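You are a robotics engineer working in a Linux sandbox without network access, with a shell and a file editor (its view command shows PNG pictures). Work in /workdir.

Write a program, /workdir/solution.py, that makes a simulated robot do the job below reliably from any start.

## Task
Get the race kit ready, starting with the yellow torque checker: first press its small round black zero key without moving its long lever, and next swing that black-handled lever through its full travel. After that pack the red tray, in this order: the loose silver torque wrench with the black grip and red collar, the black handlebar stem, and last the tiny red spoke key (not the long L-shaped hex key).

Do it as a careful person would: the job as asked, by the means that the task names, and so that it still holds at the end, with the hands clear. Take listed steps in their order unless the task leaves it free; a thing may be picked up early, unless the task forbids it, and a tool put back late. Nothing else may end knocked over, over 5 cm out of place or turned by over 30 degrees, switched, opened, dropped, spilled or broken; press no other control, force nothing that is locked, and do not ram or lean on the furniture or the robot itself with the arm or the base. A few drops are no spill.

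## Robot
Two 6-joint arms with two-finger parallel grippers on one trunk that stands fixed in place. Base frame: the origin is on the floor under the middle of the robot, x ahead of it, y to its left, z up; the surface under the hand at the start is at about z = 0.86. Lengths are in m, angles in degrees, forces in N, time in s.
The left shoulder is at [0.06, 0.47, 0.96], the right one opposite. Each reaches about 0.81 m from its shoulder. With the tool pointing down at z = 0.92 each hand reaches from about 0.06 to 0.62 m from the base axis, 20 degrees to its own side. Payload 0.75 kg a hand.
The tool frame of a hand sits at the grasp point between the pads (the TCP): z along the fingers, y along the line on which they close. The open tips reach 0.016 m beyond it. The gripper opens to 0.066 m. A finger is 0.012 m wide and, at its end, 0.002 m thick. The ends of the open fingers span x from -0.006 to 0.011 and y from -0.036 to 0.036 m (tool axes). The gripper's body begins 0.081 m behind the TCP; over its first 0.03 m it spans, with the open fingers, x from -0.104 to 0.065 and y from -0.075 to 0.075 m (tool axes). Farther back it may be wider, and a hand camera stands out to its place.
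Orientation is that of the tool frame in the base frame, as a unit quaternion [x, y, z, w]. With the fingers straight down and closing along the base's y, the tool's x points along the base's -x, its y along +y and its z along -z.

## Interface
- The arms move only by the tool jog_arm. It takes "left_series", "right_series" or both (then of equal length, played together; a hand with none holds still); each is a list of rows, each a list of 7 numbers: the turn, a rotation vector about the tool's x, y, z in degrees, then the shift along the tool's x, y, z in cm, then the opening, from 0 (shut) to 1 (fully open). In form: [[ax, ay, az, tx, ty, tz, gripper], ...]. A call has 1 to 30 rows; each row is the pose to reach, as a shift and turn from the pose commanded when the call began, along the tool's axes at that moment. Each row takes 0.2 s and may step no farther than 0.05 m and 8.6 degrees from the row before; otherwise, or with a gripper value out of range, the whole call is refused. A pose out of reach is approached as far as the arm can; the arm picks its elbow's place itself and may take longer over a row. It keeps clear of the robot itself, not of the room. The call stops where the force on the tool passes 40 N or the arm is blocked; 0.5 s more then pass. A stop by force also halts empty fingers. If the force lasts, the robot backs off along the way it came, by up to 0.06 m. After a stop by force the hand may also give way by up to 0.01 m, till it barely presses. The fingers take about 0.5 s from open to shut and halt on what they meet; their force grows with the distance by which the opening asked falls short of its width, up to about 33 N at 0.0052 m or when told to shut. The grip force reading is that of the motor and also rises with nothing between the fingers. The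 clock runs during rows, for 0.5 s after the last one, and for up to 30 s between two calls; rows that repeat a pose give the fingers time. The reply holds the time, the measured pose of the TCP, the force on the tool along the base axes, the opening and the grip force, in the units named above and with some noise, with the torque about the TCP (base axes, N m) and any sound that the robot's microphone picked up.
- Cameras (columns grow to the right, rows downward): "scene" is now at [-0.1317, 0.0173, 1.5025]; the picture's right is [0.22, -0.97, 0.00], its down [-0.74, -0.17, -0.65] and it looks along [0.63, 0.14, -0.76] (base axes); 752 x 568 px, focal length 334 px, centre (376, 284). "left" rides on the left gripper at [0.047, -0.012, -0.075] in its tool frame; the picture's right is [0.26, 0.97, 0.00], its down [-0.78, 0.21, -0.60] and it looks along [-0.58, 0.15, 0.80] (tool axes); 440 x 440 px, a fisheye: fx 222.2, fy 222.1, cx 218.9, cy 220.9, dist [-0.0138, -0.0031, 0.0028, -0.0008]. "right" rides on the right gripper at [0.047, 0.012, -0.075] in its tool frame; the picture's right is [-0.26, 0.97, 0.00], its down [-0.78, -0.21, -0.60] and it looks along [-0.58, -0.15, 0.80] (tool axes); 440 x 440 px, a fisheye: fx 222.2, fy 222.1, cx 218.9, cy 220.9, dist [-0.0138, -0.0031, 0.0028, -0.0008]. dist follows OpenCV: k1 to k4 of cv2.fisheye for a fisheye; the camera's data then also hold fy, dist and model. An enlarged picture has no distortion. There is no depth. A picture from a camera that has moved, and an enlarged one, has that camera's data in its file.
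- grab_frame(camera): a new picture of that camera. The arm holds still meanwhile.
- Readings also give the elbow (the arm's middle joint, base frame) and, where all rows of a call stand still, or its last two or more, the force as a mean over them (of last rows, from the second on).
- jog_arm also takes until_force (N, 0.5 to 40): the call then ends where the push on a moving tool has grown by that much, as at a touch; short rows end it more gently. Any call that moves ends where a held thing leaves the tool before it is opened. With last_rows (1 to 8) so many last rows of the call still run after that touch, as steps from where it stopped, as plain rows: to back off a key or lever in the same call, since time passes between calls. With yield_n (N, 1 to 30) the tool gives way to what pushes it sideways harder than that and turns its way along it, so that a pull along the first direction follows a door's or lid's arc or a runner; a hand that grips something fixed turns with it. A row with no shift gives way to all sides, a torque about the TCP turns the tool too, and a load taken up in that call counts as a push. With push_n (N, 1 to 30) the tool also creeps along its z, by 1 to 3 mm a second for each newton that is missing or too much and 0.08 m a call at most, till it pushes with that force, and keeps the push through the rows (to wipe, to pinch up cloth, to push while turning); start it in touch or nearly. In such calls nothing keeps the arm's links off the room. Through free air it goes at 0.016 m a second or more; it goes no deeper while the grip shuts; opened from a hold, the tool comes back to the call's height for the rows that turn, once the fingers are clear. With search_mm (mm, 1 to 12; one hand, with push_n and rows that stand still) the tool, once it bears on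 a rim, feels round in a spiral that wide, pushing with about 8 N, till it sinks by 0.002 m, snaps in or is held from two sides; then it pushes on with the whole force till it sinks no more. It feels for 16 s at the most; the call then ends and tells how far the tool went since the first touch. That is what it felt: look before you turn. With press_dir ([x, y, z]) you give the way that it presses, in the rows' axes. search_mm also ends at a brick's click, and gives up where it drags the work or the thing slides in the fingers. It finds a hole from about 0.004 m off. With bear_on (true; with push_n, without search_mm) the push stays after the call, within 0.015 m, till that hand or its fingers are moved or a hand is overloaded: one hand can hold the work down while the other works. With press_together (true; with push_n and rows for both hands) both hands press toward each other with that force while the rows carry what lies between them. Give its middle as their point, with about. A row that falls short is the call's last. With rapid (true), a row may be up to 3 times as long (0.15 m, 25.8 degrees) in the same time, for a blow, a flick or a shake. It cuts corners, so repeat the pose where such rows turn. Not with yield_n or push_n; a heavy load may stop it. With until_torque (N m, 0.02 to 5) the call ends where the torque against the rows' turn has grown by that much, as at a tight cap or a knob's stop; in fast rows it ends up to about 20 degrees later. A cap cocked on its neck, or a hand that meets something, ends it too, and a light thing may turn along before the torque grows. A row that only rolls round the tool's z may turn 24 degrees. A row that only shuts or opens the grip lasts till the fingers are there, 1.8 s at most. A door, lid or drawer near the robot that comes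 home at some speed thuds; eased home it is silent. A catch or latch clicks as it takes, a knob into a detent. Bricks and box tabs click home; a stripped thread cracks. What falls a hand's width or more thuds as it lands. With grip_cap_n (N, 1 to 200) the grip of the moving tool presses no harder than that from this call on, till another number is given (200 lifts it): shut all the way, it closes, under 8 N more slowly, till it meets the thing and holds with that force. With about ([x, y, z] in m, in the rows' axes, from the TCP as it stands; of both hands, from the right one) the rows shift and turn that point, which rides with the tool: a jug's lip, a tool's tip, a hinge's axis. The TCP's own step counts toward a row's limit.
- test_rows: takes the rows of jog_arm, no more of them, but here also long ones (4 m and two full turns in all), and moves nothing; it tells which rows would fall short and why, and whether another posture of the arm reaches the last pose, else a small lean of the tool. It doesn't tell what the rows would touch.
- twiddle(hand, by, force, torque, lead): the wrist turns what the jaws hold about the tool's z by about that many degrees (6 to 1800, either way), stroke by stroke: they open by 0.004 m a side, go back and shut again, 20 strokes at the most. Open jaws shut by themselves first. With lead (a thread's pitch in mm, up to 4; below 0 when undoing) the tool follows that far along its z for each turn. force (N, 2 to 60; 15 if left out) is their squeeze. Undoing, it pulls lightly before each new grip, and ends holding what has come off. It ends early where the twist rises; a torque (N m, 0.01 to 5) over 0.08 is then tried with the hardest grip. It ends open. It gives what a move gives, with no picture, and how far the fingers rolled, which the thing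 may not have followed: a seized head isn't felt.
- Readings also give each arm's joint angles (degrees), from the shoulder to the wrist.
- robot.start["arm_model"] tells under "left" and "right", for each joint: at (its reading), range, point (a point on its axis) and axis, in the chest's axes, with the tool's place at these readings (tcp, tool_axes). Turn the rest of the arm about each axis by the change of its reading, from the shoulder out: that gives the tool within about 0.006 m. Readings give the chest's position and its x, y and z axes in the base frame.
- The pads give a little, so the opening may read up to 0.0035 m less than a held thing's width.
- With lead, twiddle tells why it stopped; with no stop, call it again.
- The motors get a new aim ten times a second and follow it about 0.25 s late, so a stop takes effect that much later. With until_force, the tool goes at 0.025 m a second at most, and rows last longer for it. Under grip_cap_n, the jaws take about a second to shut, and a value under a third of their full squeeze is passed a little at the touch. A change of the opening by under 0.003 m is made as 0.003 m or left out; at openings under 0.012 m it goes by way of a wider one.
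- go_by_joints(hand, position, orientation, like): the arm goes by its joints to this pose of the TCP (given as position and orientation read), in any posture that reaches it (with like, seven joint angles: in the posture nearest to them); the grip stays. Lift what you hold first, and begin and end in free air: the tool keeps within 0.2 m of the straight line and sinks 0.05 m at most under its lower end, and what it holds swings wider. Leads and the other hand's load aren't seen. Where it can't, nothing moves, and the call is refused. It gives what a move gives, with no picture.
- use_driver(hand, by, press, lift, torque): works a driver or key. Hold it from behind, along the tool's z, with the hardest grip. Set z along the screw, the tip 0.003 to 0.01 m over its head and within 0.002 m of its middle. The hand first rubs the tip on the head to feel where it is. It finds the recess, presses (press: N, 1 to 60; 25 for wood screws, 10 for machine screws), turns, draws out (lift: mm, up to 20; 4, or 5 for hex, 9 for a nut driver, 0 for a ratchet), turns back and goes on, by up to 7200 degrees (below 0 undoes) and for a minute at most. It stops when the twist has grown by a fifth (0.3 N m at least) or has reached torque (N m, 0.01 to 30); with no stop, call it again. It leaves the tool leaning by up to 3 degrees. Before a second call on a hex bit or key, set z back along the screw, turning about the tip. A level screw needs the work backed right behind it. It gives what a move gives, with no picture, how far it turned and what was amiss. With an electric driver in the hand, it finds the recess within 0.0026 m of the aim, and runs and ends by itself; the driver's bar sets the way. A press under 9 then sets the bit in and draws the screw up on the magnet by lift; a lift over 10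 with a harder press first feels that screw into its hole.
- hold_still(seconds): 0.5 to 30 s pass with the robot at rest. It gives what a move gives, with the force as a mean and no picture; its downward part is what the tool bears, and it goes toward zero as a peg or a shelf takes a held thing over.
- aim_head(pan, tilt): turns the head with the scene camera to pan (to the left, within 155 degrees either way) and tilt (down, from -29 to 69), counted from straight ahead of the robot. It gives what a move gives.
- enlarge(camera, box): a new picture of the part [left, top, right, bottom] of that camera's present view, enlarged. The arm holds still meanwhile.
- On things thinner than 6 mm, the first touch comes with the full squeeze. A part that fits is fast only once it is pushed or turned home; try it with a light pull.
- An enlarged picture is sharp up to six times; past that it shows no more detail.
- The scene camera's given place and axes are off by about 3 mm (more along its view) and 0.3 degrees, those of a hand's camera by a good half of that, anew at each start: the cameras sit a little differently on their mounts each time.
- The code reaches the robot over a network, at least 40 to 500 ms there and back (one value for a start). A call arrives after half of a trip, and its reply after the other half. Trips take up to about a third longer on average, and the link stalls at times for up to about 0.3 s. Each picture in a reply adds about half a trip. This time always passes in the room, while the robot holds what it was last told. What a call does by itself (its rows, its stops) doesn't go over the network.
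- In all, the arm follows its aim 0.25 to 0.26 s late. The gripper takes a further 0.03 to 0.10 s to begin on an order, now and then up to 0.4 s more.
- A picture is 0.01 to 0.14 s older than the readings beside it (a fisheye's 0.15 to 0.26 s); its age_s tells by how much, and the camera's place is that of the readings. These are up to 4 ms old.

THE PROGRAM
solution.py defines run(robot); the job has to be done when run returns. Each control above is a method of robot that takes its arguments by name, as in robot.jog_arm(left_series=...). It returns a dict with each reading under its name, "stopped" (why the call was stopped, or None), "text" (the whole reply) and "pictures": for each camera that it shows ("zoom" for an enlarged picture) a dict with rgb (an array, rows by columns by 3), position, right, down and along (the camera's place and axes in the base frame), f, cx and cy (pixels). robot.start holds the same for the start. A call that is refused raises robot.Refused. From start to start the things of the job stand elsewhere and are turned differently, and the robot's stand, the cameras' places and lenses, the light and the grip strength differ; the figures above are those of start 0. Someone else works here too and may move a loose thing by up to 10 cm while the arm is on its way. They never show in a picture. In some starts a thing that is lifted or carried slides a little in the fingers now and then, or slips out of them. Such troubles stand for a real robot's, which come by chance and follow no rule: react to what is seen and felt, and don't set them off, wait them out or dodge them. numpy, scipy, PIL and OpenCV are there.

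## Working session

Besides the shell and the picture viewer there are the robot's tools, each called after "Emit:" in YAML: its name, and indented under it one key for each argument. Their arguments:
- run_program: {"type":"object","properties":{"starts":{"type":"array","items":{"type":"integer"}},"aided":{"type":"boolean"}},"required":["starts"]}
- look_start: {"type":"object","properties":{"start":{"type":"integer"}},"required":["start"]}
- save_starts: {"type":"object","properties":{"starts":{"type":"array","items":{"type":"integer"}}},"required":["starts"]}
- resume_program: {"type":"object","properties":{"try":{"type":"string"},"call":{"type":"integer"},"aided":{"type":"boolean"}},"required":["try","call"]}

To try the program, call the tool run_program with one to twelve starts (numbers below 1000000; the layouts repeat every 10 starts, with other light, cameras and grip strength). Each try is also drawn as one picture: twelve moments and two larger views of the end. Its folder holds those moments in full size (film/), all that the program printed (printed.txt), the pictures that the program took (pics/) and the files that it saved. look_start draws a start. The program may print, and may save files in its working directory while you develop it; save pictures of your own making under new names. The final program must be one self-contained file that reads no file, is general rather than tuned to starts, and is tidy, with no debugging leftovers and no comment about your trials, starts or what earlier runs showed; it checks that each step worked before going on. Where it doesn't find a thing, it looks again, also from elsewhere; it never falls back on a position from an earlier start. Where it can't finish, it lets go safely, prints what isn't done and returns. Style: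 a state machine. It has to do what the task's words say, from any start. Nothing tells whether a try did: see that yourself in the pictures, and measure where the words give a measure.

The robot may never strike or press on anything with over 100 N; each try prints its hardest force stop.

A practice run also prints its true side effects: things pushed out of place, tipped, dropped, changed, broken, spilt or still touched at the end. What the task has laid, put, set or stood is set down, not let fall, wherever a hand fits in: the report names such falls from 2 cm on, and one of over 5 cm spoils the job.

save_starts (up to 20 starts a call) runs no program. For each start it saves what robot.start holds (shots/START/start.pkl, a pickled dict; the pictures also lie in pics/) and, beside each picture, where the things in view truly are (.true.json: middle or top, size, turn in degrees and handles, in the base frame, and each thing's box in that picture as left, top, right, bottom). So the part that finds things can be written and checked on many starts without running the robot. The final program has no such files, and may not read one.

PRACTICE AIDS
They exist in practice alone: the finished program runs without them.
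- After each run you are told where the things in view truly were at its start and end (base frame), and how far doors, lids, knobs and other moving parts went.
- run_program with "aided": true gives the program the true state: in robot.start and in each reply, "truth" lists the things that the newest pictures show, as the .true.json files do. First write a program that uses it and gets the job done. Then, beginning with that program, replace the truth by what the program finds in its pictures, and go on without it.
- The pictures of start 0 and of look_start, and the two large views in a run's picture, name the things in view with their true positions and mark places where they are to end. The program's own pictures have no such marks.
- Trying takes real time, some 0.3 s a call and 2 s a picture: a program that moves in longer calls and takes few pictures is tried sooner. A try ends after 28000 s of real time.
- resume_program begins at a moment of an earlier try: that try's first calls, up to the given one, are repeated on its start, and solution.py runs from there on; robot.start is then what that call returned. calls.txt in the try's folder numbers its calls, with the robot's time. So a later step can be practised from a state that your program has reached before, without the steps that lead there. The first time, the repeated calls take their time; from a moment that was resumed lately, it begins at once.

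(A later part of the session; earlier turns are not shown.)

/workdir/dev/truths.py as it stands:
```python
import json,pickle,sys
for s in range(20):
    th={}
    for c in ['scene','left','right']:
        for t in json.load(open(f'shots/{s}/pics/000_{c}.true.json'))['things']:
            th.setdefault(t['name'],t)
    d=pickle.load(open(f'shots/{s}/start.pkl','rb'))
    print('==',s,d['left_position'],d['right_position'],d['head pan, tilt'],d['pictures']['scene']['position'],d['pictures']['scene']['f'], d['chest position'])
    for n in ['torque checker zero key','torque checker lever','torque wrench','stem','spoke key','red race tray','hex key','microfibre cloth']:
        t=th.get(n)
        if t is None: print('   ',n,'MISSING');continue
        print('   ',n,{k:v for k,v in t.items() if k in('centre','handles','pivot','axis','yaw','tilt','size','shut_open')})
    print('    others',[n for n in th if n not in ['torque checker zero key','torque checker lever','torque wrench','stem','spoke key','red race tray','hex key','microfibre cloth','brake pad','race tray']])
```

View /workdir/view/scenes0.png

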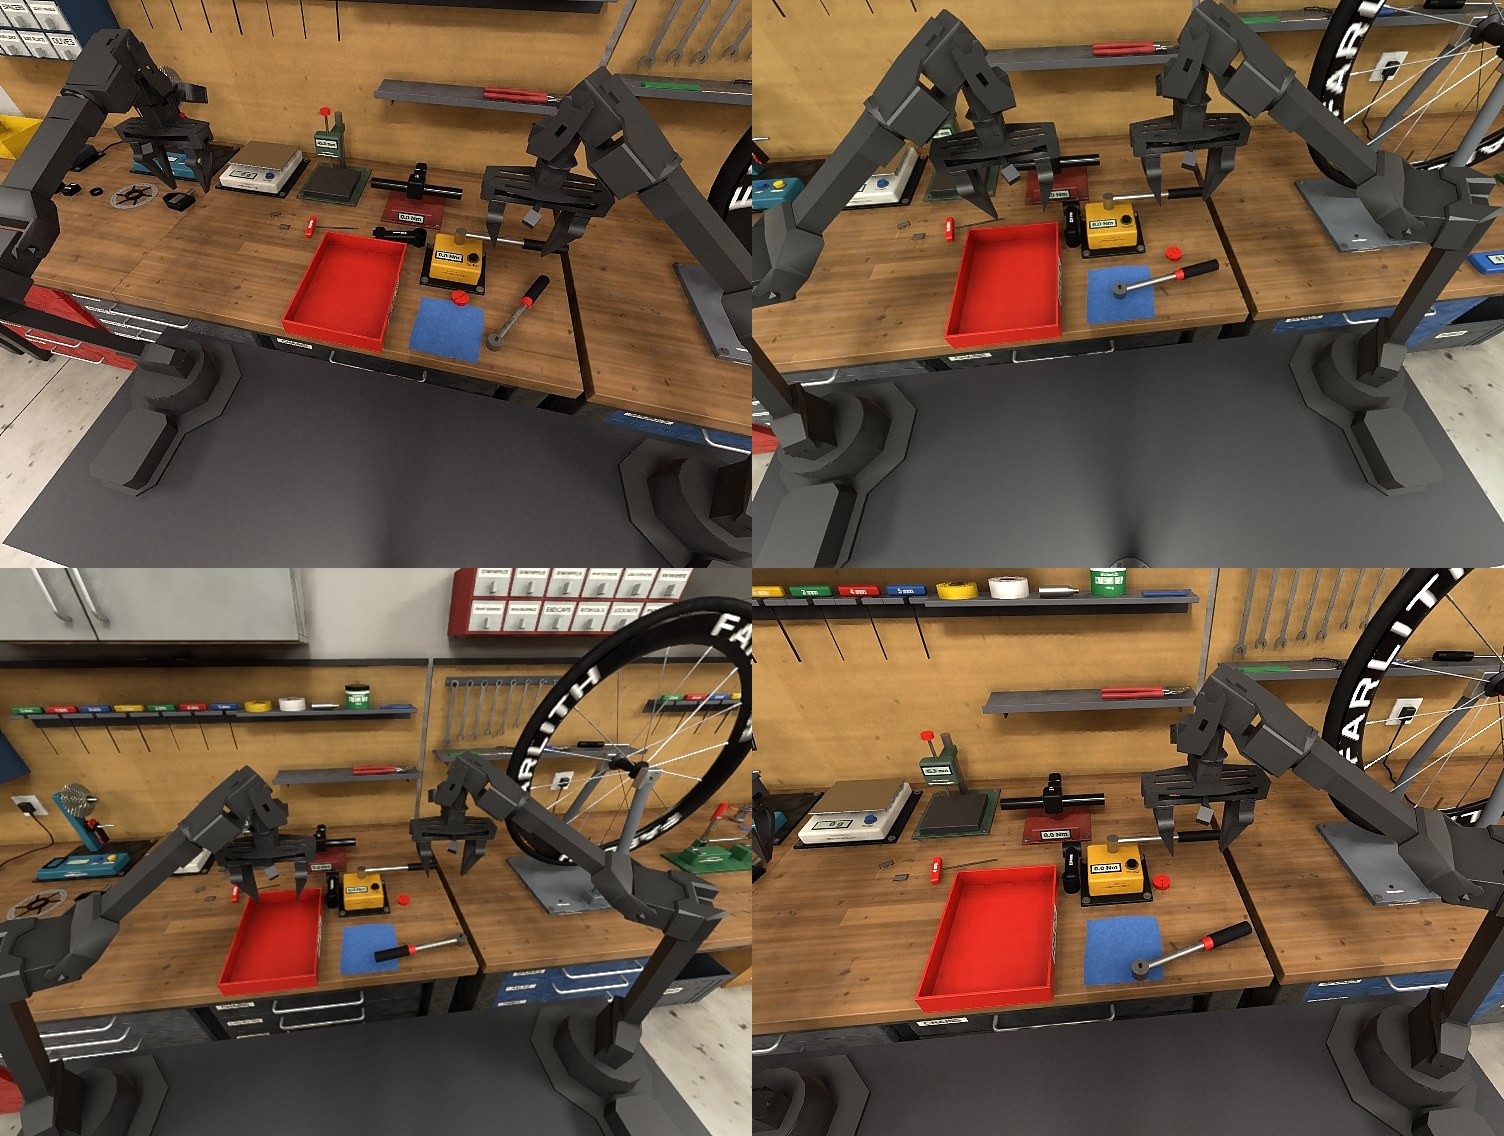

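View /workdir/view/scenes1.png

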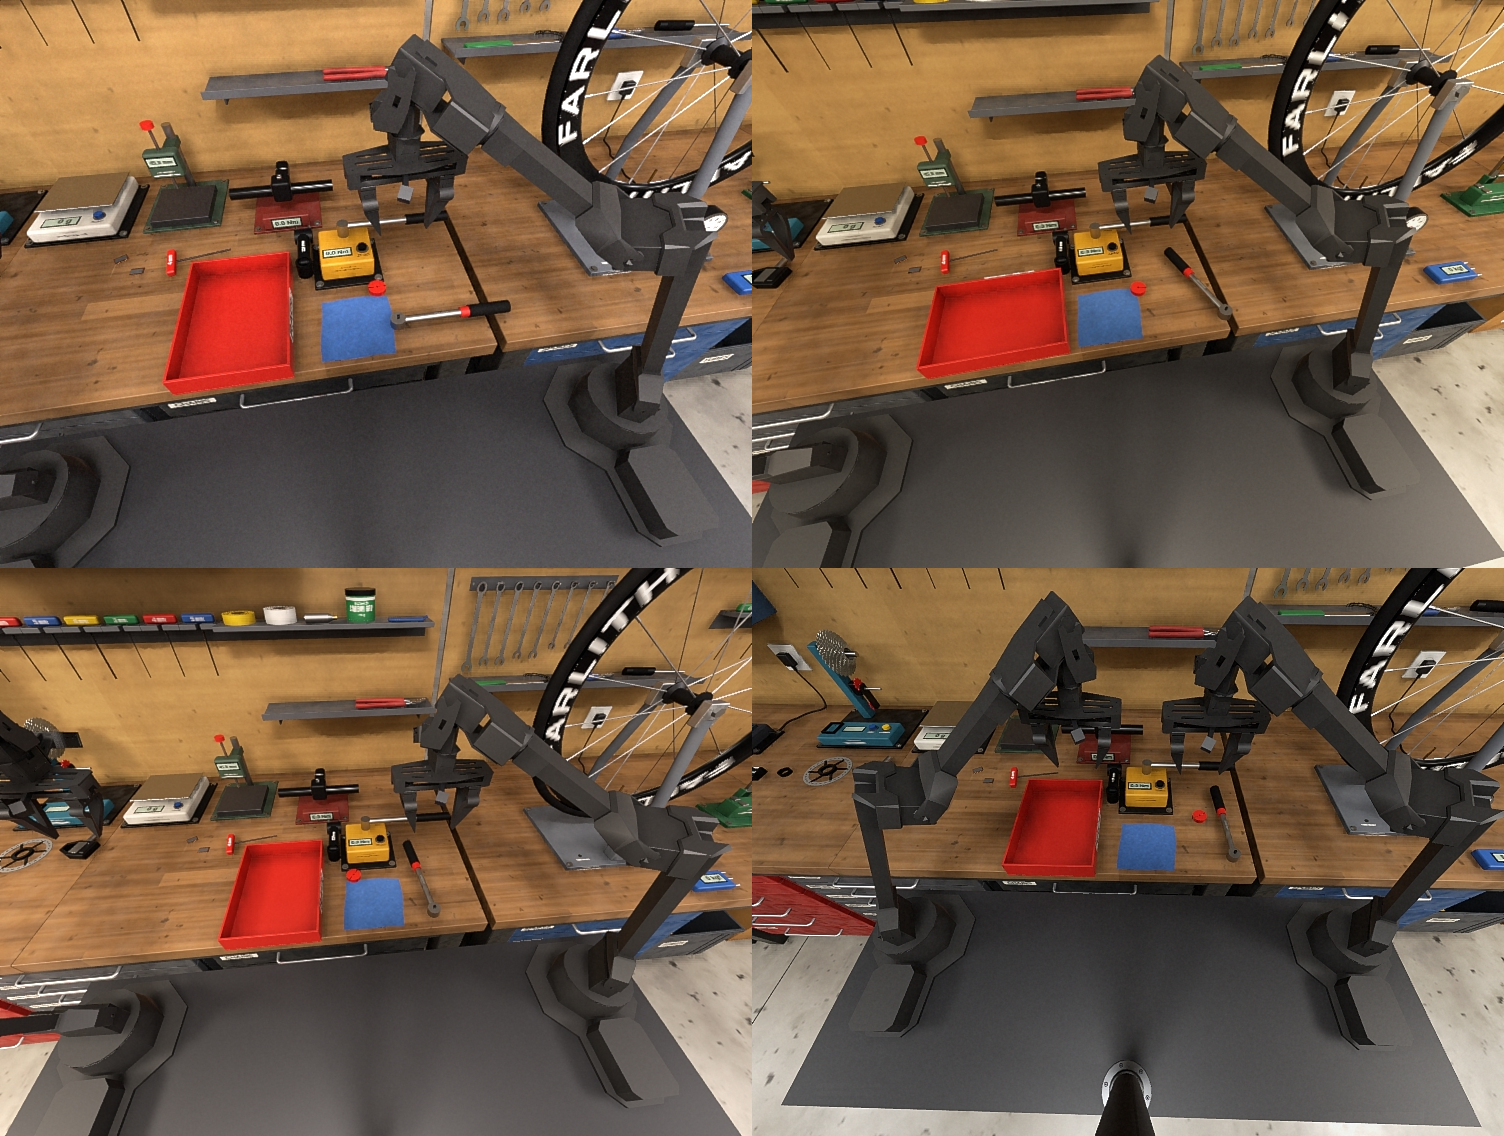

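View /workdir/view/scenes2.png

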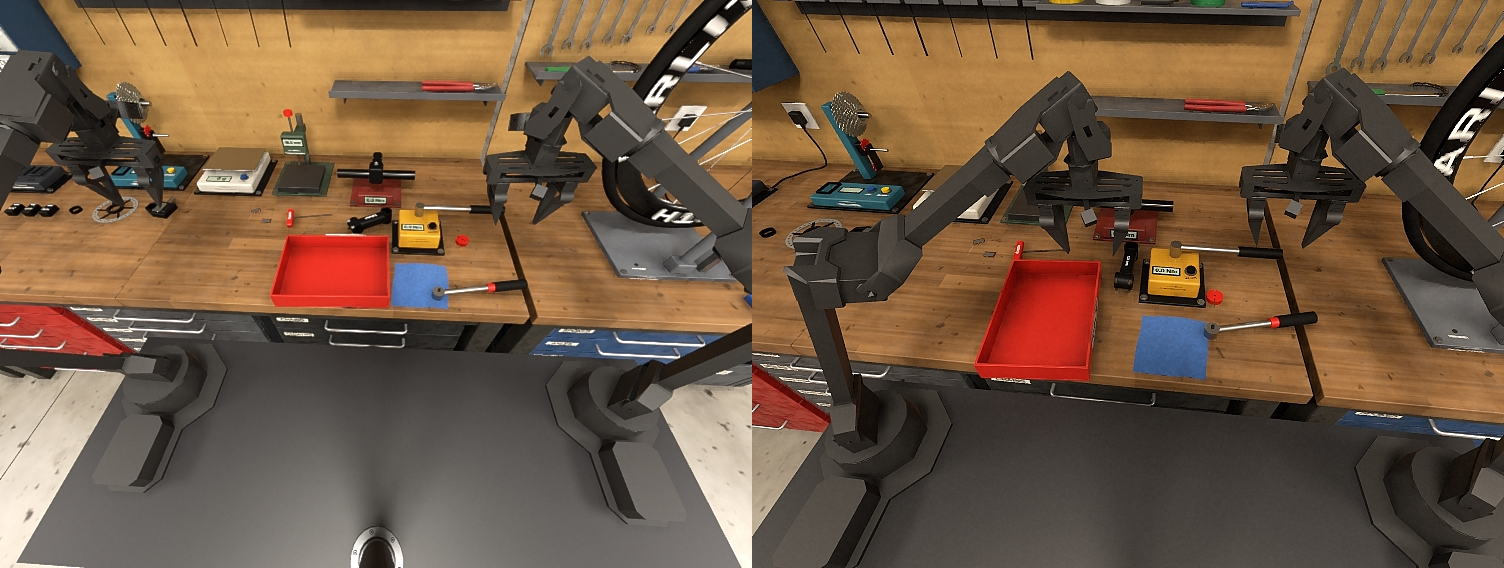

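```bash
cd /workdir
cat > dev/base.py <<'E'
import numpy as np, pickle, json
from scipy.spatial.transform import Rotation as Rot
def pose(r,h): return np.array(r[h+'_position']), Rot.from_quat(r[h+'_orientation']).as_matrix()
def down(yaw=0,tilt=0,az=0):
    R=Rot.from_euler('z',yaw,degrees=True).as_matrix()@np.diag([-1.,1,-1])
    a=np.radians(az); ax=np.array([np.sin(a),-np.cos(a),0])
    return Rot.from_rotvec(ax*np.radians(tilt)).as_matrix()@R
class B:
    def __init__(s,robot):
        s.rb=robot; s.r=robot.start; s.cmd={h:pose(s.r,h) for h in('left','right')}; s.g={'left':1.,'right':1.}; s.log=[]
    def call(s,name,tag=None,**k):
        r=getattr(s.rb,name)(**k)
        if 'left_position' in r: s.r=r
        s.log.append((name,tag,k,r,dict(s.cmd)))
        return r
    def rows(s,h,p,R,g=None,step=.03,ang=6):
        p0,R0=s.cmd[h]; d=R0.T@(np.array(p)-p0); rv=Rot.from_matrix(R0.T@R).as_rotvec(degrees=True)
        n=int(max(1,np.ceil(np.linalg.norm(d)/step),np.ceil(np.linalg.norm(rv)/ang)))
        n=min(n,30)
        g=s.g[h] if g is None else g
        return [[*map(float,rv*(i+1)/n),*map(float,d*100*(i+1)/n),float(g)] for i in range(n)]
    def move(s,h,p,R,g=None,step=.03,ang=6,tag=None,**k):
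        rows=s.rows(h,p,R,g,step,ang)
        s.cmd[h]=(np.array(p,float),R); s.g[h]=rows[-1][6]
        r=s.call('jog_arm',tag,**{h+'_series':rows},**k)
        pm,Rm=pose(r,h)
        print(tag or '',h,'t%.1f'%r['clock'],'cmd',np.round(p,4),'err mm',np.round((pm-p)*1e3,1),'deg',np.round(Rot.from_matrix(Rm@R.T).as_rotvec(degrees=True),1),'F',r[h+'_ft_force'],'gap',r[h+'_finger_gap'],r[h+'_grasp_force'],r['stopped'],list(r['pictures']))
        return r
    def save(s,name='log.pkl'): pickle.dump((s.rb.start,s.log),open(name,'wb'))
def proj(c,P):
    d=np.array(P)-c['position']; z=d@c['along']
    return np.array([c['cx']+c['f']*(d@c['right'])/z,c['cy']+c['f']*(d@c['down'])/z])
E
cat dev/base.py > solution.py; cat >> solution.py <<'E'
def run(robot):
    b=B(robot)
    print([a for a in dir(robot) if not a.startswith('_')])
    T={t['name']:t for t in robot.start['truth']} if isinstance(robot.start['truth'],list) else robot.start['truth']
    print(T.keys())
    r=b.move('right',[.25,-.45,1.15],down(0)); print(r['text']); print(r.keys())
    r=b.call('aim_head',pan=0,tilt=50); print(r['text'])
    r=b.call('grab_frame',camera='scene'); print(r['text']); c=r['pictures']['scene']
    for n,w in [('torque checker zero key',60),('torque checker lever',70),('torque wrench',70),('stem',45),('spoke key',25),('red race tray',100)]:
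        u,v=proj(c,T[n]['centre'])
        r=b.call('enlarge',n,camera='scene',box=[int(u-w),int(v-w*.75),int(u+w),int(v+w*.75)])
        print(r['text'][-300:],{k:(v.shape if k=='rgb' else v) for k,v in r['pictures']['zoom'].items()})
    for p,R in [([.35,-.2,1.1],down(0)),([.42,-.12,1.05],down(0)),([.42,-.12,1.05],down(45)),([.42,-.12,1.05],down(45,20,45)),([.48,-.03,1.05],down(45,25,45))]:
        b.move('right',p,R)
        r=b.call('grab_frame',camera='right')
    r=b.call('enlarge',camera='right',box=[120,120,320,320]); print({k:(v.shape if k=='rgb' else v) for k,v in r['pictures']['zoom'].items()})
    r=b.call('test_rows',right_series=[[0,0,0,-20,0,0,1],[0,0,0,-40,0,0,1]]); print(r)
    b.move('right',[.25,-.45,1.15],down(0))
    for p,R in [([.40,.2,1.1],down(0)),([.48,.12,1.02],down(-40,15,-40)),([.5,.08,1.0],down(0,25,-40))]:
        b.move('left',p,R)
        r=b.call('grab_frame',camera='left')
    r=b.call('enlarge',camera='left',box=[120,120,320,320])
    b.save()
E
```

```text
(no output)
```

Emit:
run_program:
  starts: [4]
  aided: true

```text
start 4: the program ran to its end; ended at 37 s after 29 calls; force stops 0; side effects: none; picture: runs/002_start4/film.png
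truly, at the start (base frame, m): torque checker zero key middle [0.48, -0.078, 0.925], slid to -0.0 (shut 0.0, open 0.004); torque checker lever middle [0.535, -0.168, 0.945], turned to 0.0 degrees (shut 0.0, open 30.0); torque wrench middle [0.3, -0.241, 0.876], turned 90.0 degrees; race tray top [0.36, 0.2, 0.864], turned 0.0 degrees; stem middle [0.535, 0.059, 0.88], turned 0.0 degrees; spoke key middle [0.4, -0.1, 0.867], turned 0.0 degrees; microfibre cloth middle [0.308, -0.043, 0.861], its own corners [[0.235, 0.036, 0.861], [0.231, -0.111, 0.863], [0.378, -0.119, 0.861], [0.382, 0.028, 0.863]], 100% lying open; brake pad middle [0.55, 0.46, 0.862], turned -90.0 degrees; red race tray middle [0.36, 0.2, 0.885], turned 0.0 degrees; hex key middle [0.571, 0.315, 0.869], turned -80.0 degrees; brake pad middle [0.6, 0.51, 0.862], turned -60.0 degrees
truly, at the end (base frame, m): torque checker zero key middle [0.48, -0.078, 0.925], slid to -0.0 (shut 0.0, open 0.004); torque checker lever middle [0.535, -0.168, 0.945], turned to 0.0 degrees (shut 0.0, open 30.0); torque wrench middle [0.3, -0.241, 0.876], turned 90.0 degrees; race tray top [0.36, 0.2, 0.864], turned 0.0 degrees; stem middle [0.535, 0.059, 0.88], turned 0.0 degrees; spoke key middle [0.4, -0.1, 0.867], turned 0.0 degrees; red race tray middle [0.36, 0.2, 0.885], turned 0.0 degrees; microfibre cloth middle [0.308, -0.043, 0.861], its own corners [[0.235, 0.036, 0.861], [0.231, -0.111, 0.863], [0.378, -0.119, 0.861], [0.382, 0.028, 0.863]], 100% lying open; hex key middle [0.571, 0.315, 0.869], turned -80.0 degrees; chains drawer middle [0.46, 0.11, 0.674], slid to 0.0 (shut 0.0, open 0.47); brake pad middle [0.55, 0.46, 0.862], turned -90.0 degrees; thickness gauge plunger middle [0.775, 0.38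, 1.059], slid to -0.0 (shut 0.0, open 0.045); clamped wheel middle [0.5, -0.76, 1.27], turned to 0.0 degrees (shut 0.0, open 360.0); cassettes drawer middle [0.46, 0.11, 0.574], slid to 0.0 (shut 0.0, open 0.47)
truly, parts that move: torque checker zero key slides from 0 (shut) to 4 (open) mm: -0 at the start, -0 to -0 on the way, -0 at the end; torque checker lever turns from 0 (shut) to 30 (open) degrees: 0 at the start, 0 to 0 on the way, 0 at the end; clamped wheel turns from 0 (shut) to 360 (open) degrees: 0 at the start, 0 to 0 on the way, 0 at the end; chains drawer slides from 0 (shut) to 470 (open) mm: 0 at the start, 0 to 0 on the way, 0 at the end; thickness gauge plunger slides from 0 (shut) to 45 (open) mm: -0 at the start, -0 to -0 on the way, -0 at the end; cassettes drawer slides from 0 (shut) to 470 (open) mm: 0 at the start, 0 to 0 on the way, 0 at the end
, 'axis': [0.0, 0.0, -1.0], 'now': -0.0, 'shut_open': [0.0, 0.004]}, {'name': 'torque checker lever', 'centre': [0.535, -0.168, 0.945], 'handles': [[0.535, -0.24, 0.946]], 'moves': 'turns', 'axis': [0.0, 0.0, -1.0], 'pivot': [0.535, -0.04, 0.922], 'now': 0.0, 'shut_open': [0.0, 30.0]}, {'name': 'torque wrench', 'centre': [0.3, -0.241, 0.876], 'size': [0.258, 0.031, 0.031], 'yaw': 90.0, 'tilt': 0, 'foot_top_z': [0.86, 0.892]}, {'name': 'race tray', 'top': [0.36, 0.2, 0.864], 'size': [0.27, 0.19], 'yaw': 0.0}, {'name': 'stem', 'centre': [0.535, 0.059, 0.88], 'size': [0.149, 0.044, 0.04], 'yaw': 0.0, 'tilt': 0, 'foot_top_z': [0.86, 0.9]}, {'name': 'spoke key', 'centre': [0.4, -0.1, 0.867], 'size': [0.038, 0.028, 0.012], 'yaw': 0.0, 'tilt': 2, 'foot_top_z': [0.86, 0.873]}, {'name': 'microfibre cloth', 'centre': [0.308, -0.043, 0.861], 'corners': [[0.235, 0.036, 0.861], [0.231, -0.111, 0.863], [0.378, -0.119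, 0.861], [0.382, 0.028, 0.863]], 'top_z': 0.863, 'own_corners': [[0.235, 0.036, 0.861], [0.231, -0.111, 0.863], [0.378, -0.119, 0.861], [0.382, 0.028, 0.863]], 'lies_open': 1.0}, {'name': 'red race tray', 'centre': [0.36, 0.2, 0.885], 'size': [0.3, 0.22, 0.05], 'yaw': 0.0, 'tilt': 0, 'foot_top_z': [0.86, 0.91]}, {'name': 'brake pad', 'centre': [0.55, 0.46, 0.862], 'size': [0.032, 0.022, 0.004], 'yaw': -90.0, 'tilt': 0, 'foot_top_z': [0.86, 0.864]}, {'name': 'chains drawer', 'centre': [0.46, 0.11, 0.674], 'handles': [[0.24, 0.11, 0.702]], 'moves': 'slides', 'axis': [-1.0, 0.0, 0.0], 'now': 0.0, 'shut_open': [0.0, 0.47]}, {'name': 'hex key', 'centre': [0.571, 0.315, 0.869], 'size': [0.15, 0.084, 0.018], 'yaw': -80.0, 'tilt': 0, 'foot_top_z': [0.86, 0.878]}, {'name': 'brake pad', 'centre': [0.6, 0.51, 0.862], 'size': [0.032, 0.022, 0.004], 'yaw': -60.0, 'tilt': 0, 'foot_top_z': [0.86, 0.864]}, {'name': 'water pump pliers', 'centre': [0.92, -0.161, 1.138], 'size': [0.243, 0.058, 0.017], 'yaw': -93.0, 'tilt': 1, 'foot_top_z': [1.128, 1.147], 'handles': [[0.923, -0.105, 1.137]]}], 'pictures': {}}
 right t26.9 cmd [ 0.25 -0.45  1.15] err mm [ 2.4 -1.1  0.2] deg [0.9 0.  0.1] F [9.6, 2.3, 7.1] gap 0.0659 0.1 None []
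 left t29.7 cmd [0.4 0.2 1.1] err mm [-0.7  2.3 -0.8] deg [0.3 0.  0. ] F [-14.7, 12.3, -12.2] gap 0.0659 0.1 None []
 left t32.9 cmd [0.48 0.12 1.02] err mm [-2.2  3.1 -3.3] deg [1.2 0.3 0. ] F [-17.1, 13.8, -5.3] gap 0.0659 0.1 None []
 left t35.8 cmd [0.5  0.08 1.  ] err mm [0.5 2.1 2.2] deg [ 0.3 -0.  -0.2] F [3.1, -2.4, 6.4] gap 0.0659 0.0 None []
```

```bash
cd /workdir; ls runs runs/002_start4 runs/002_start4/pics; cut -c1-330 runs/002_start4/printed.txt | grep -v '^left_\|^chest' | head -90; cat runs/002_start4/calls.txt | cut -c1-150 | head -8
```

```text
runs:
002_start4

runs/002_start4:
calls.txt
film
film.png
log.pkl
pics
printed.txt
solution.py

runs/002_start4/pics:
000_left.json
000_left.png
000_right.json
000_right.png
000_scene.json
000_scene.png
003_scene.json
003_scene.png
004_zoom.json
004_zoom.png
005_zoom.json
005_zoom.png
006_zoom.json
006_zoom.png
007_zoom.json
007_zoom.png
008_zoom.json
008_zoom.png
009_zoom.json
009_zoom.png
012_right.json
012_right.png
014_right.json
014_right.png
017_right.json
017_right.png
019_right.json
019_right.png
021_right.json
021_right.png
022_zoom.json
022_zoom.png
028_left.json
028_left.png
030_left.json
030_left.png
033_left.json
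033_left.png
034_zoom.json
034_zoom.png
['Refused', 'start']
dict_keys(['torque checker zero key', 'torque checker lever', 'torque wrench', 'race tray', 'stem', 'spoke key', 'microfibre cloth', 'brake pad', 'red race tray', 'hex key'])
 right t3.1 cmd [ 0.25 -0.45  1.15] err mm [ 2.4  0.  -2.4] deg [0.5 0.6 0. ] F [8.2, -0.2, 9.3] gap 0.0659 0.1 None []
clock: 3.1
right_position: [0.2524, -0.45, 1.1476]
right_orientation: [0.0, 1.0, 0.004, -0.005]
right_ft_force: [8.2, -0.2, 9.3]
right_moment: [-0.11, 0.35, -0.06]
right_finger_gap: 0.0659
right_grasp_force: 0.1
right_joint angles: [5.4, -28.2, 0.0, 99.7, 0.5, 109.0, 5.5]
right_elbow: [-0.0291, -0.4781, 1.253]
right joints allow a turn about the tool's z of: [170.0, -180.0]
head pan, tilt: [-9.1, 48.8]
dict_keys(['stopped', 'text', 'clock', 'left_position', 'left_orientation', 'left_ft_force', 'left_moment', 'left_finger_gap', 'left_grasp_force', 'left_joint angles', 'left_elbow', 'right_position', 'right_orientation', 'right_ft_force', 'right_moment', 'right_finger_gap', 'right_grasp_force', 'right_joint angles', 'right_elbow
clock: 4.6
right_position: [0.2522, -0.4515, 1.1469]
right_orientation: [0.001, 1.0, 0.004, -0.005]
right_ft_force: [7.9, 2.3, 8.6]
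right_moment: [-0.17, 0.42, -0.08]
right_finger_gap: 0.0659
right_grasp_force: 0.0
right_joint angles: [4.9, -28.3, 0.0, 99.9, 0.6, 108.9, 5.2]
right_elbow: [-0.0291, -0.4781, 1.252]
head pan, tilt: [-0.1, 50.0]
taken
6.27 times; it has an f, cx and cy of its own {'position': array([-1.3000e-01, -1.0000e-04,  1.5021e+00]), 'right': array([-0.0016, -1.    ,  0.    ]), 'down': array([-0.7658,  0.0013, -0.6431]), 'along': array([ 0.6431, -0.0011, -0.7658]), 'f': 2287.3, 'cx': 169.2, 'cy': 553.5, 'age_s': 0.047, 'rgb': (568, 752, 3)}
5.37 times; it has an f, cx and cy of its own {'position': array([-1.3000e-01, -1.0000e-04,  1.5021e+00]), 'right': array([-0.0016, -1.    ,  0.    ]), 'down': array([-0.7658,  0.0013, -0.6431]), 'along': array([ 0.6431, -0.0011, -0.7658]), 'f': 1960.5, 'cx': -5.4, 'cy': 635.8, 'age_s': 0.046, 'rgb': (568, 752, 3)}
5.37 times; it has an f, cx and cy of its own {'position': array([-1.3000e-01, -1.0000e-04,  1.5021e+00]), 'right': array([-0.0016, -1.    ,  0.    ]), 'down': array([-0.7658,  0.0013, -0.6431]), 'along': array([ 0.6431, -0.0011, -0.7658]), 'f': 1960.5, 'cx': -241.7, 'cy': 98.7, 'age_s': 0.017, 'rgb': (568, 752, 3)}
8.36 times; it has an f, cx and cy of its own {'position': array([-1.3000e-01, -1.0000e-04,  1.5021e+00]), 'right': array([-0.0016, -1.    ,  0.    ]), 'down': array([-0.7658,  0.0013, -0.6431]), 'along': array([ 0.6431, -0.0011, -0.7658]), 'f': 3049.7, 'cx': 584.9, 'cy': 655.8, 'age_s': 0.026, 'rgb': (568, 752, 3)}
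15.04 times; it has an f, cx and cy of its own {'position': array([-1.3000e-01, -1.0000e-04,  1.5021e+00]), 'right': array([-0.0016, -1.    ,  0.    ]), 'down': array([-0.7658,  0.0013, -0.6431]), 'along': array([ 0.6431, -0.0011, -0.7658]), 'f': 5489.4, 'cx': -270.7, 'cy': 276.5, 'age_s': 0.021, 'rgb': (568, 752, 3)}
3.76 times; it has an f, cx and cy of its own {'position': array([-1.3000e-01, -1.0000e-04,  1.5021e+00]), 'right': array([-0.0016, -1.    ,  0.    ]), 'down': array([-0.7658,  0.0013, -0.6431]), 'along': array([ 0.6431, -0.0011, -0.7658]), 'f': 1372.4, 'cx': 729.4, 'cy': 246.4, 'age_s': 0.019, 'rgb': (568, 752, 3)}
 right t11.2 cmd [ 0.35 -0.2   1.1 ] err mm [-1.7 -1.5  0.7] deg [0.2 0.2 0.1] F [-10.4, -10.4, -9.7] gap 0.0659 0.1 None []
 right t13.5 cmd [ 0.42 -0.12  1.05] err mm [-0.7 -3.5  1.5] deg [0.1 0.2 0.1] F [-17.6, -16.2, -11.8] gap 0.0659 0.1 None []
 right t16.8 cmd [ 0.42 -0.12  1.05] err mm [ 1.1 -1.2 -1. ] deg [ 0.2  0.2 -0.4] F [9.5, 8.5, 7.3] gap 0.0659 0.1 None []
 right t19.0 cmd [ 0.42 -0.12  1.05] err mm [  2.    0.9 -10.8] deg [-1.1  1.4 -0.1] F [15.2, 13.5, 5.2] gap 0.0659 0.0 None []
 right t21.1 cmd [ 0.48 -0.03  1.05] err mm [ 1.5 -1.7  3.6] deg [ 0.   0.3 -0.1] F [-17.6, -19.4, -11.5] gap 0.0659 0.1 None []
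{'position': array([ 0.4206, -0.0744,  1.1019]), 'right': array([-0.5186,  0.8475,  0.1135]), 'down': array([0.4665, 0.1692, 0.8682]), 'along': array([ 0.7165,  0.5032, -0.4831]), 'f': 416.6, 'cx': 216.9, 'cy': 222.2, 'age_s': 0.214, 'rgb': (440, 440, 3)}
{'stopped': None, 'text': 'right hand would fall short: row 1, 2 (row 1: the arm is stretched; short by 0.187 m and 0.0 degrees; no clear posture reaches the last pose from here)', 'right hand would fall short': 'row 1, 2 (row 1: the arm is stretched; short by 0.187 m and 0.0 degrees; no clear posture reaches the last pose from 
 right t26.9 cmd [ 0.25 -0.45  1.15] err mm [ 2.4 -1.1  0.2] deg [0.9 0.  0.1] F [9.6, 2.3, 7.1] gap 0.0659 0.1 None []
 left t29.7 cmd [0.4 0.2 1.1] err mm [-0.7  2.3 -0.8] deg [0.3 0.  0. ] F [-14.7, 12.3, -12.2] gap 0.0659 0.1 None []
 left t32.9 cmd [0.48 0.12 1.02] err mm [-2.2  3.1 -3.3] deg [1.2 0.3 0. ] F [-17.1, 13.8, -5.3] gap 0.0659 0.1 None []
 left t35.8 cmd [0.5  0.08 1.  ] err mm [0.5 2.1 2.2] deg [ 0.3 -0.  -0.2] F [3.1, -2.4, 6.4] gap 0.0659 0.0 None []
1 3.1 s jog_arm
2 4.6 s aim_head
3 4.9 s grab_frame
4 5.5 s enlarge
5 6.0 s enlarge
6 6.5 s enlarge
7 7.1 s enlarge
8 7.7 s enlarge
```

```bash
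cd /workdir; cat > dev/mont.py <<'E'
import sys
from PIL import Image
out,cols=sys.argv[1],int(sys.argv[2]); sc=float(sys.argv[3])
ims=[Image.open(f).convert('RGB') for f in sys.argv[4:]]
ims=[i.resize((int(i.width*sc),int(i.height*sc)),Image.LANCZOS) for i in ims]
w=max(i.width for i in ims);h=max(i.height for i in ims)
W=Image.new('RGB',(w*cols,h*((len(ims)+cols-1)//cols)))
for k,i in enumerate(ims): W.paste(i,((k%cols)*w,(k//cols)*h))
W.save(out)
E
p=runs/002_start4/pics; python3 dev/mont.py view/a.png 2 1 $p/004_zoom.png $p/005_zoom.png $p/006_zoom.png $p/007_zoom.png;  python3 dev/mont.py view/b.png 4 1 $p/012_right.png $p/017_right.png $p/021_right.png $p/022_zoom.png $p/028_left.png $p/030_left.png $p/033_left.png $p/034_zoom.png
```

```text
(no output)
```

View /workdir/view/a.png

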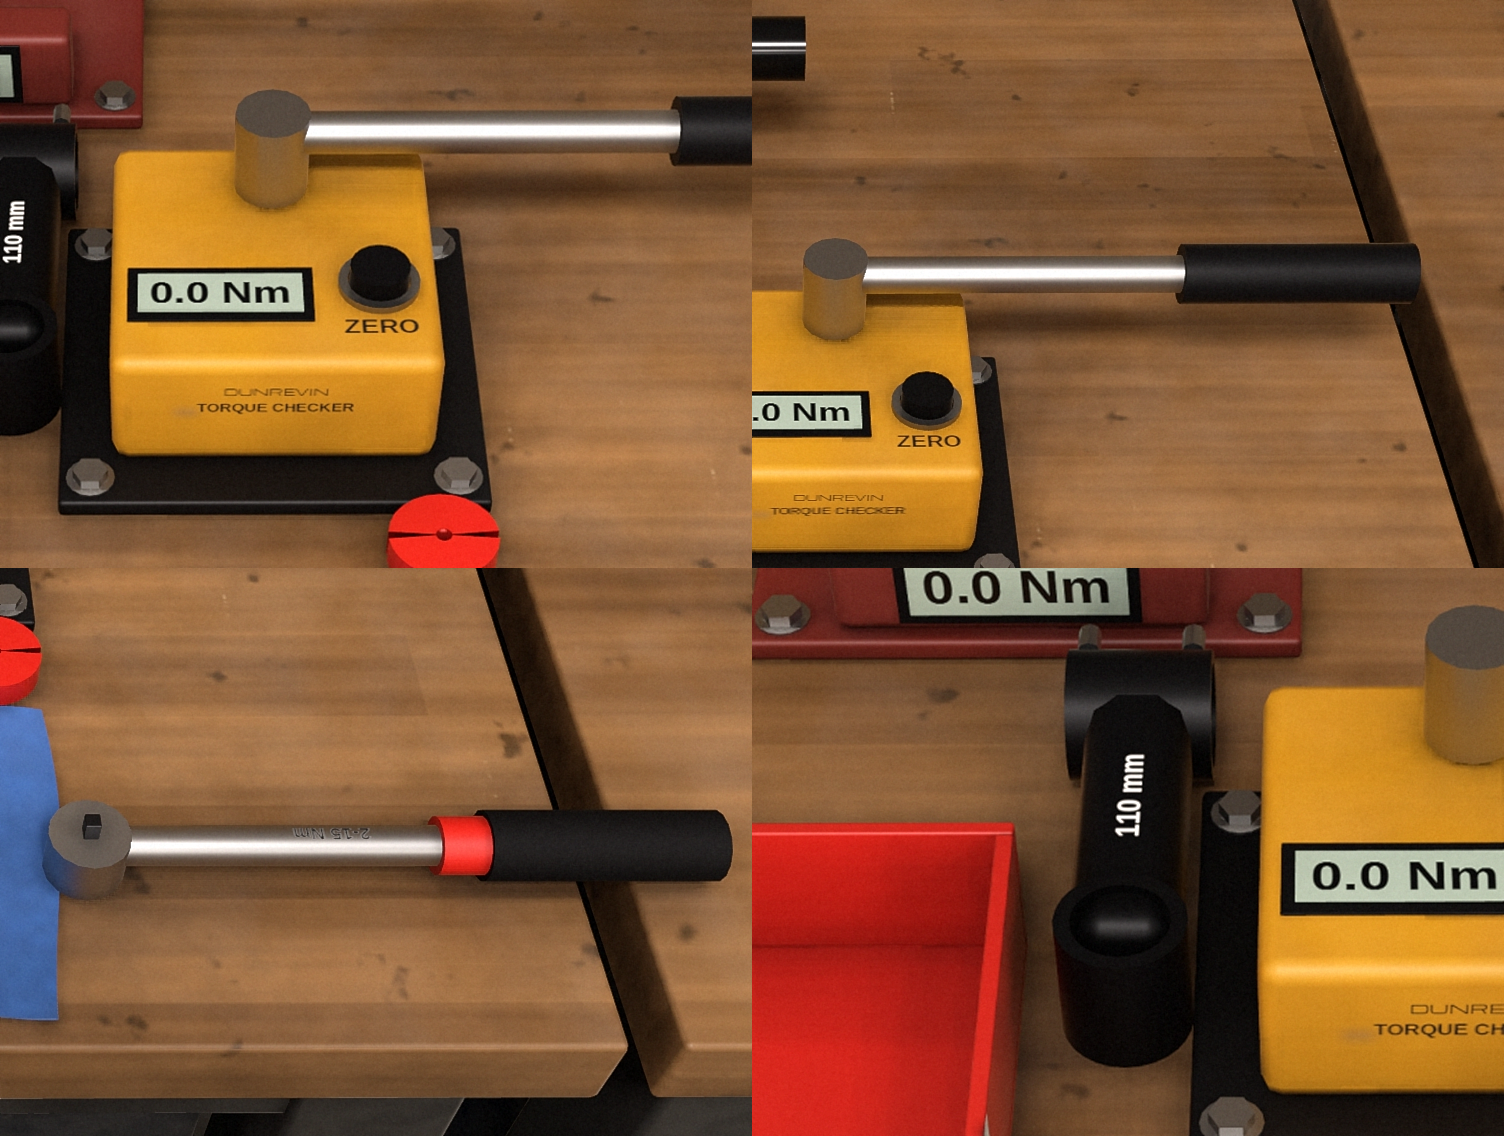

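View /workdir/view/b.png

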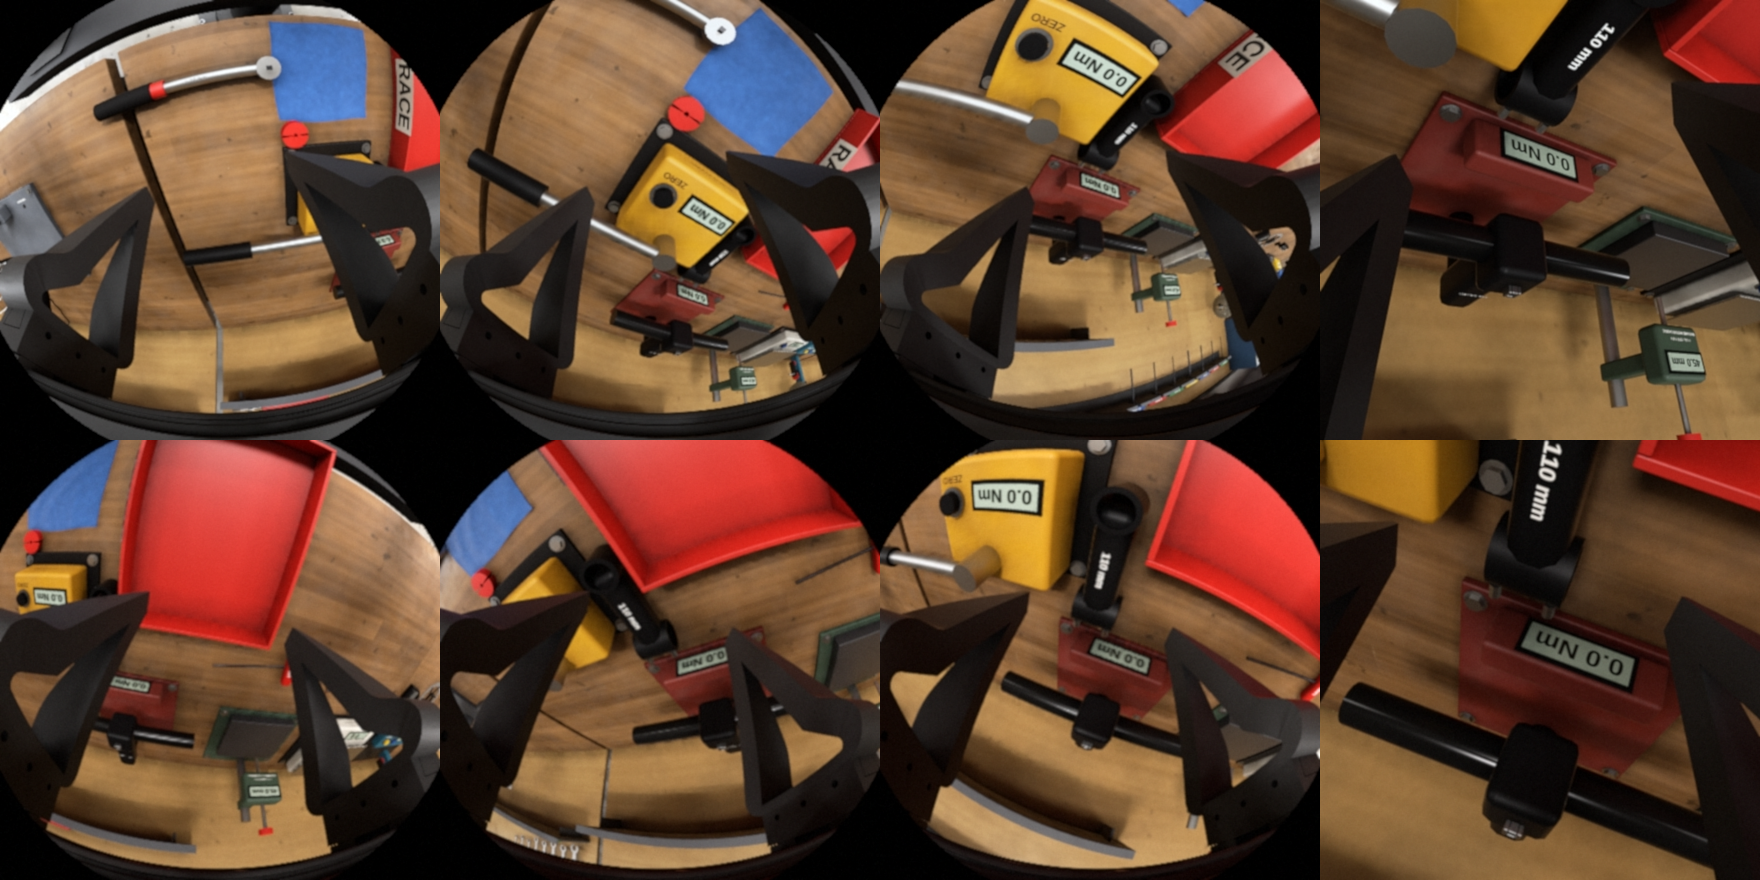

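```bash
cd /workdir; cat > dev/cam.py <<'E'
import numpy as np, cv2, pickle
from scipy.spatial.transform import Rotation as Rot
class Cam:
    def __init__(s,p):
        s.rgb=p['rgb']; s.p=np.array(p['position'],float)
        M=np.array([p['right'],p['down'],p['along']],float).T
        u,_,vt=np.linalg.svd(M); s.R=u@vt
        s.f=p['f']; s.fy=p.get('fy',p['f']); s.c=np.array([p['cx'],p['cy']]); s.k=p.get('dist') if p.get('model')=='fisheye' else None
    def proj(s,P):
        d=(np.asarray(P,float)-s.p)@s.R
        if s.k is None:
            xy=d[...,:2]/np.maximum(d[...,2:],1e-6)
        else:
            r=np.maximum(np.linalg.norm(d[...,:2],axis=-1),1e-9); t=np.arctan2(r,d[...,2]); t2=t*t; k=s.k
            xy=d[...,:2]*(t*(1+t2*(k[0]+t2*(k[1]+t2*(k[2]+t2*k[3]))))/r)[...,None]
        return xy*[s.f,s.fy]+s.c
    def ray(s,uv):
        xy=(np.asarray(uv,float)-s.c)/[s.f,s.fy]
        if s.k is None:
            d=np.concatenate([xy,np.ones(xy.shape[:-1]+(1,))],-1); d/=np.linalg.norm(d,axis=-1,keepdims=True)
        else:
            r=np.maximum(np.linalg.norm(xy,axis=-1),1e-9); t=r.copy(); k=s.k
            for _ in range(6):
                t2=t*t; t=r/(1+t2*(k[0]+t2*(k[1]+t2*(k[2]+t2*k[3]))))
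            d=np.concatenate([xy*(np.sin(t)/r)[...,None],np.cos(t)[...,None]],-1)
        return d@s.R.T
    def hit(s,uv,z):
        d=s.ray(uv); return s.p+d*((z-s.p[2])/d[...,2])[...,None]
def ortho(c,z=.86,x=(.15,.8),y=(-.5,.5),res=.001):
    X,Y=np.meshgrid(np.arange(x[1],x[0],-res),np.arange(y[1],y[0],-res),indexing='ij')
    uv=c.proj(np.stack([X,Y,np.full_like(X,z)],-1)).astype(np.float32)
    return cv2.remap(c.rgb,uv[...,0],uv[...,1],cv2.INTER_LINEAR)
def save(f,im): cv2.imwrite(f,np.ascontiguousarray(im[...,::-1]) if im.ndim==3 else im)
def load(run): return pickle.load(open(f'runs/{run}/log.pkl','rb'))
E
cat > dev/t1.py <<'E'
from cam import *
st,log=load('002_start4')
pics=[(n,Cam(p)) for n,t,k,r,c in log for p in r.get('pictures',{}).values()]
def hp(o):
    g=np.log(cv2.cvtColor(o,cv2.COLOR_RGB2GRAY).astype(np.float32)+8)
    h=cv2.GaussianBlur(g,(0,0),1.2)-cv2.GaussianBlur(g,(0,0),6)
    return cv2.cvtColor(np.clip(128+h*1500,0,255).astype(np.uint8),cv2.COLOR_GRAY2RGB)
kw=dict(x=(.2,.7),y=(-.4,.1))
a=[ortho(pics[i][1],**kw) for i in (0,7,9)]
save('view/a.png',np.vstack([np.hstack(a),np.hstack([hp(x) for x in a])]))
E
PYTHONPATH=dev python3 dev/t1.py
```

```text
Traceback (most recent call last):
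  File "/workdir/dev/t1.py", line 1, in <module>
    from cam import *
  File "/workdir/dev/cam.py", line 1, in <module>
    import numpy as np, cv2, pickle
ModuleNotFoundError: No module named 'cv2'
```

View /workdir/view/a.png

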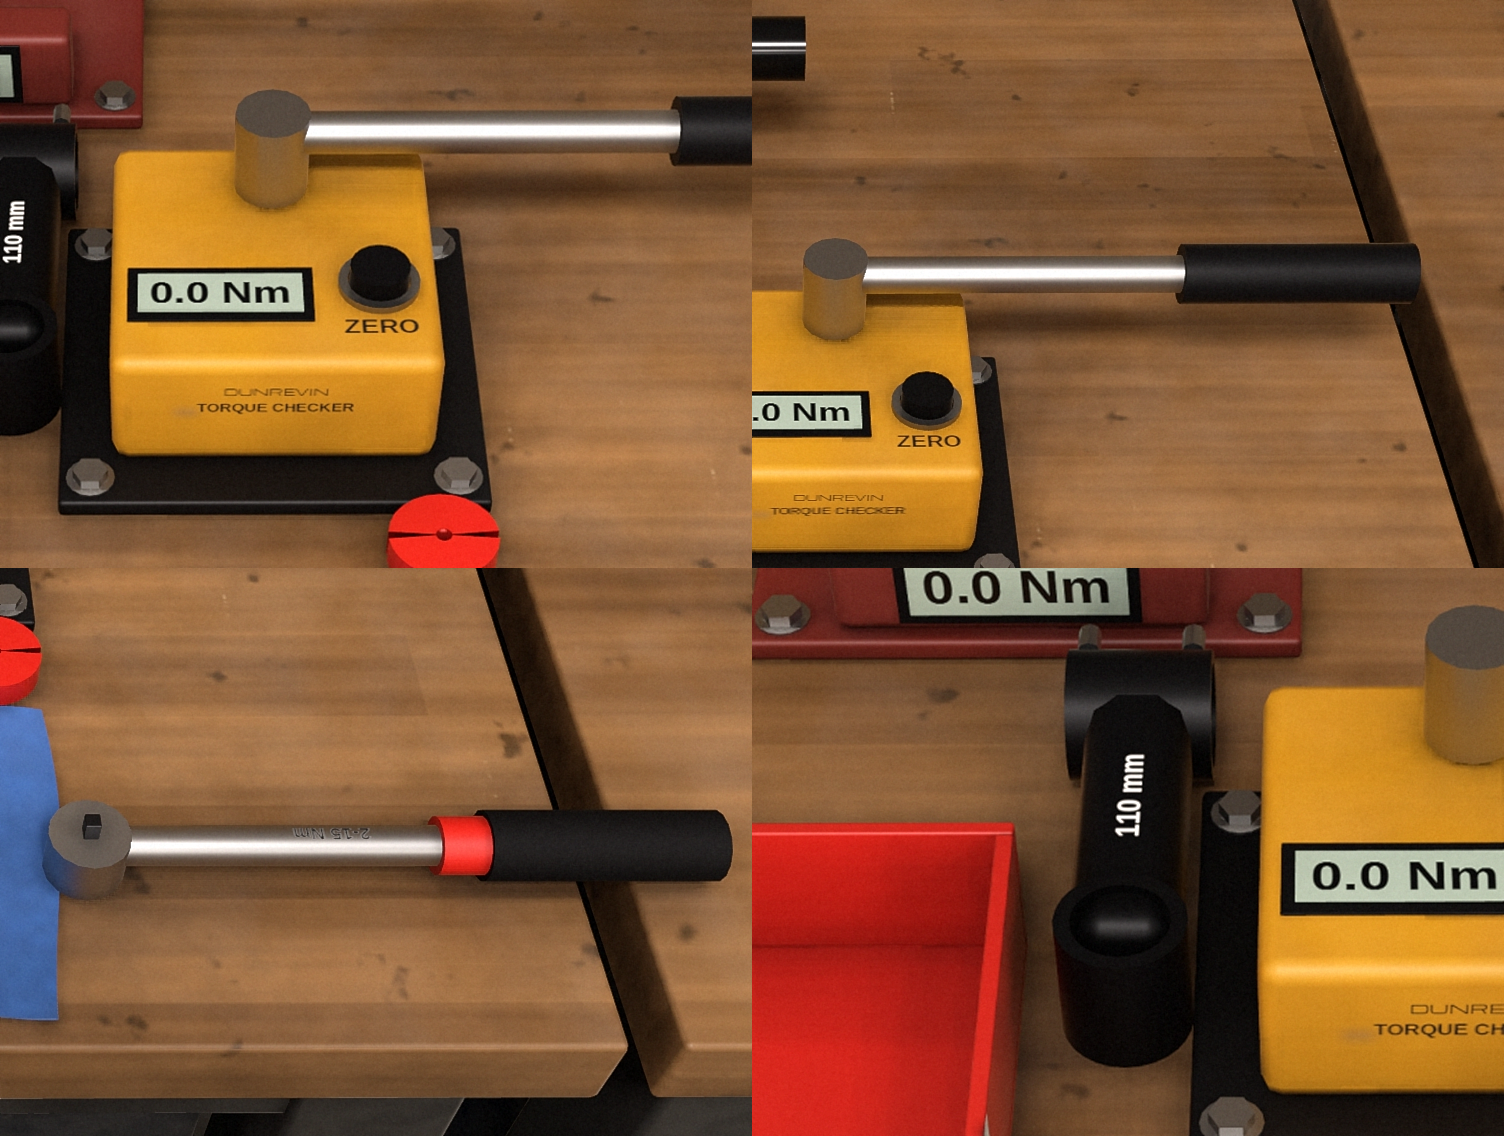

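```bash
cd /workdir; python3 dev/t1.py && echo ok
```

```text
ok
```

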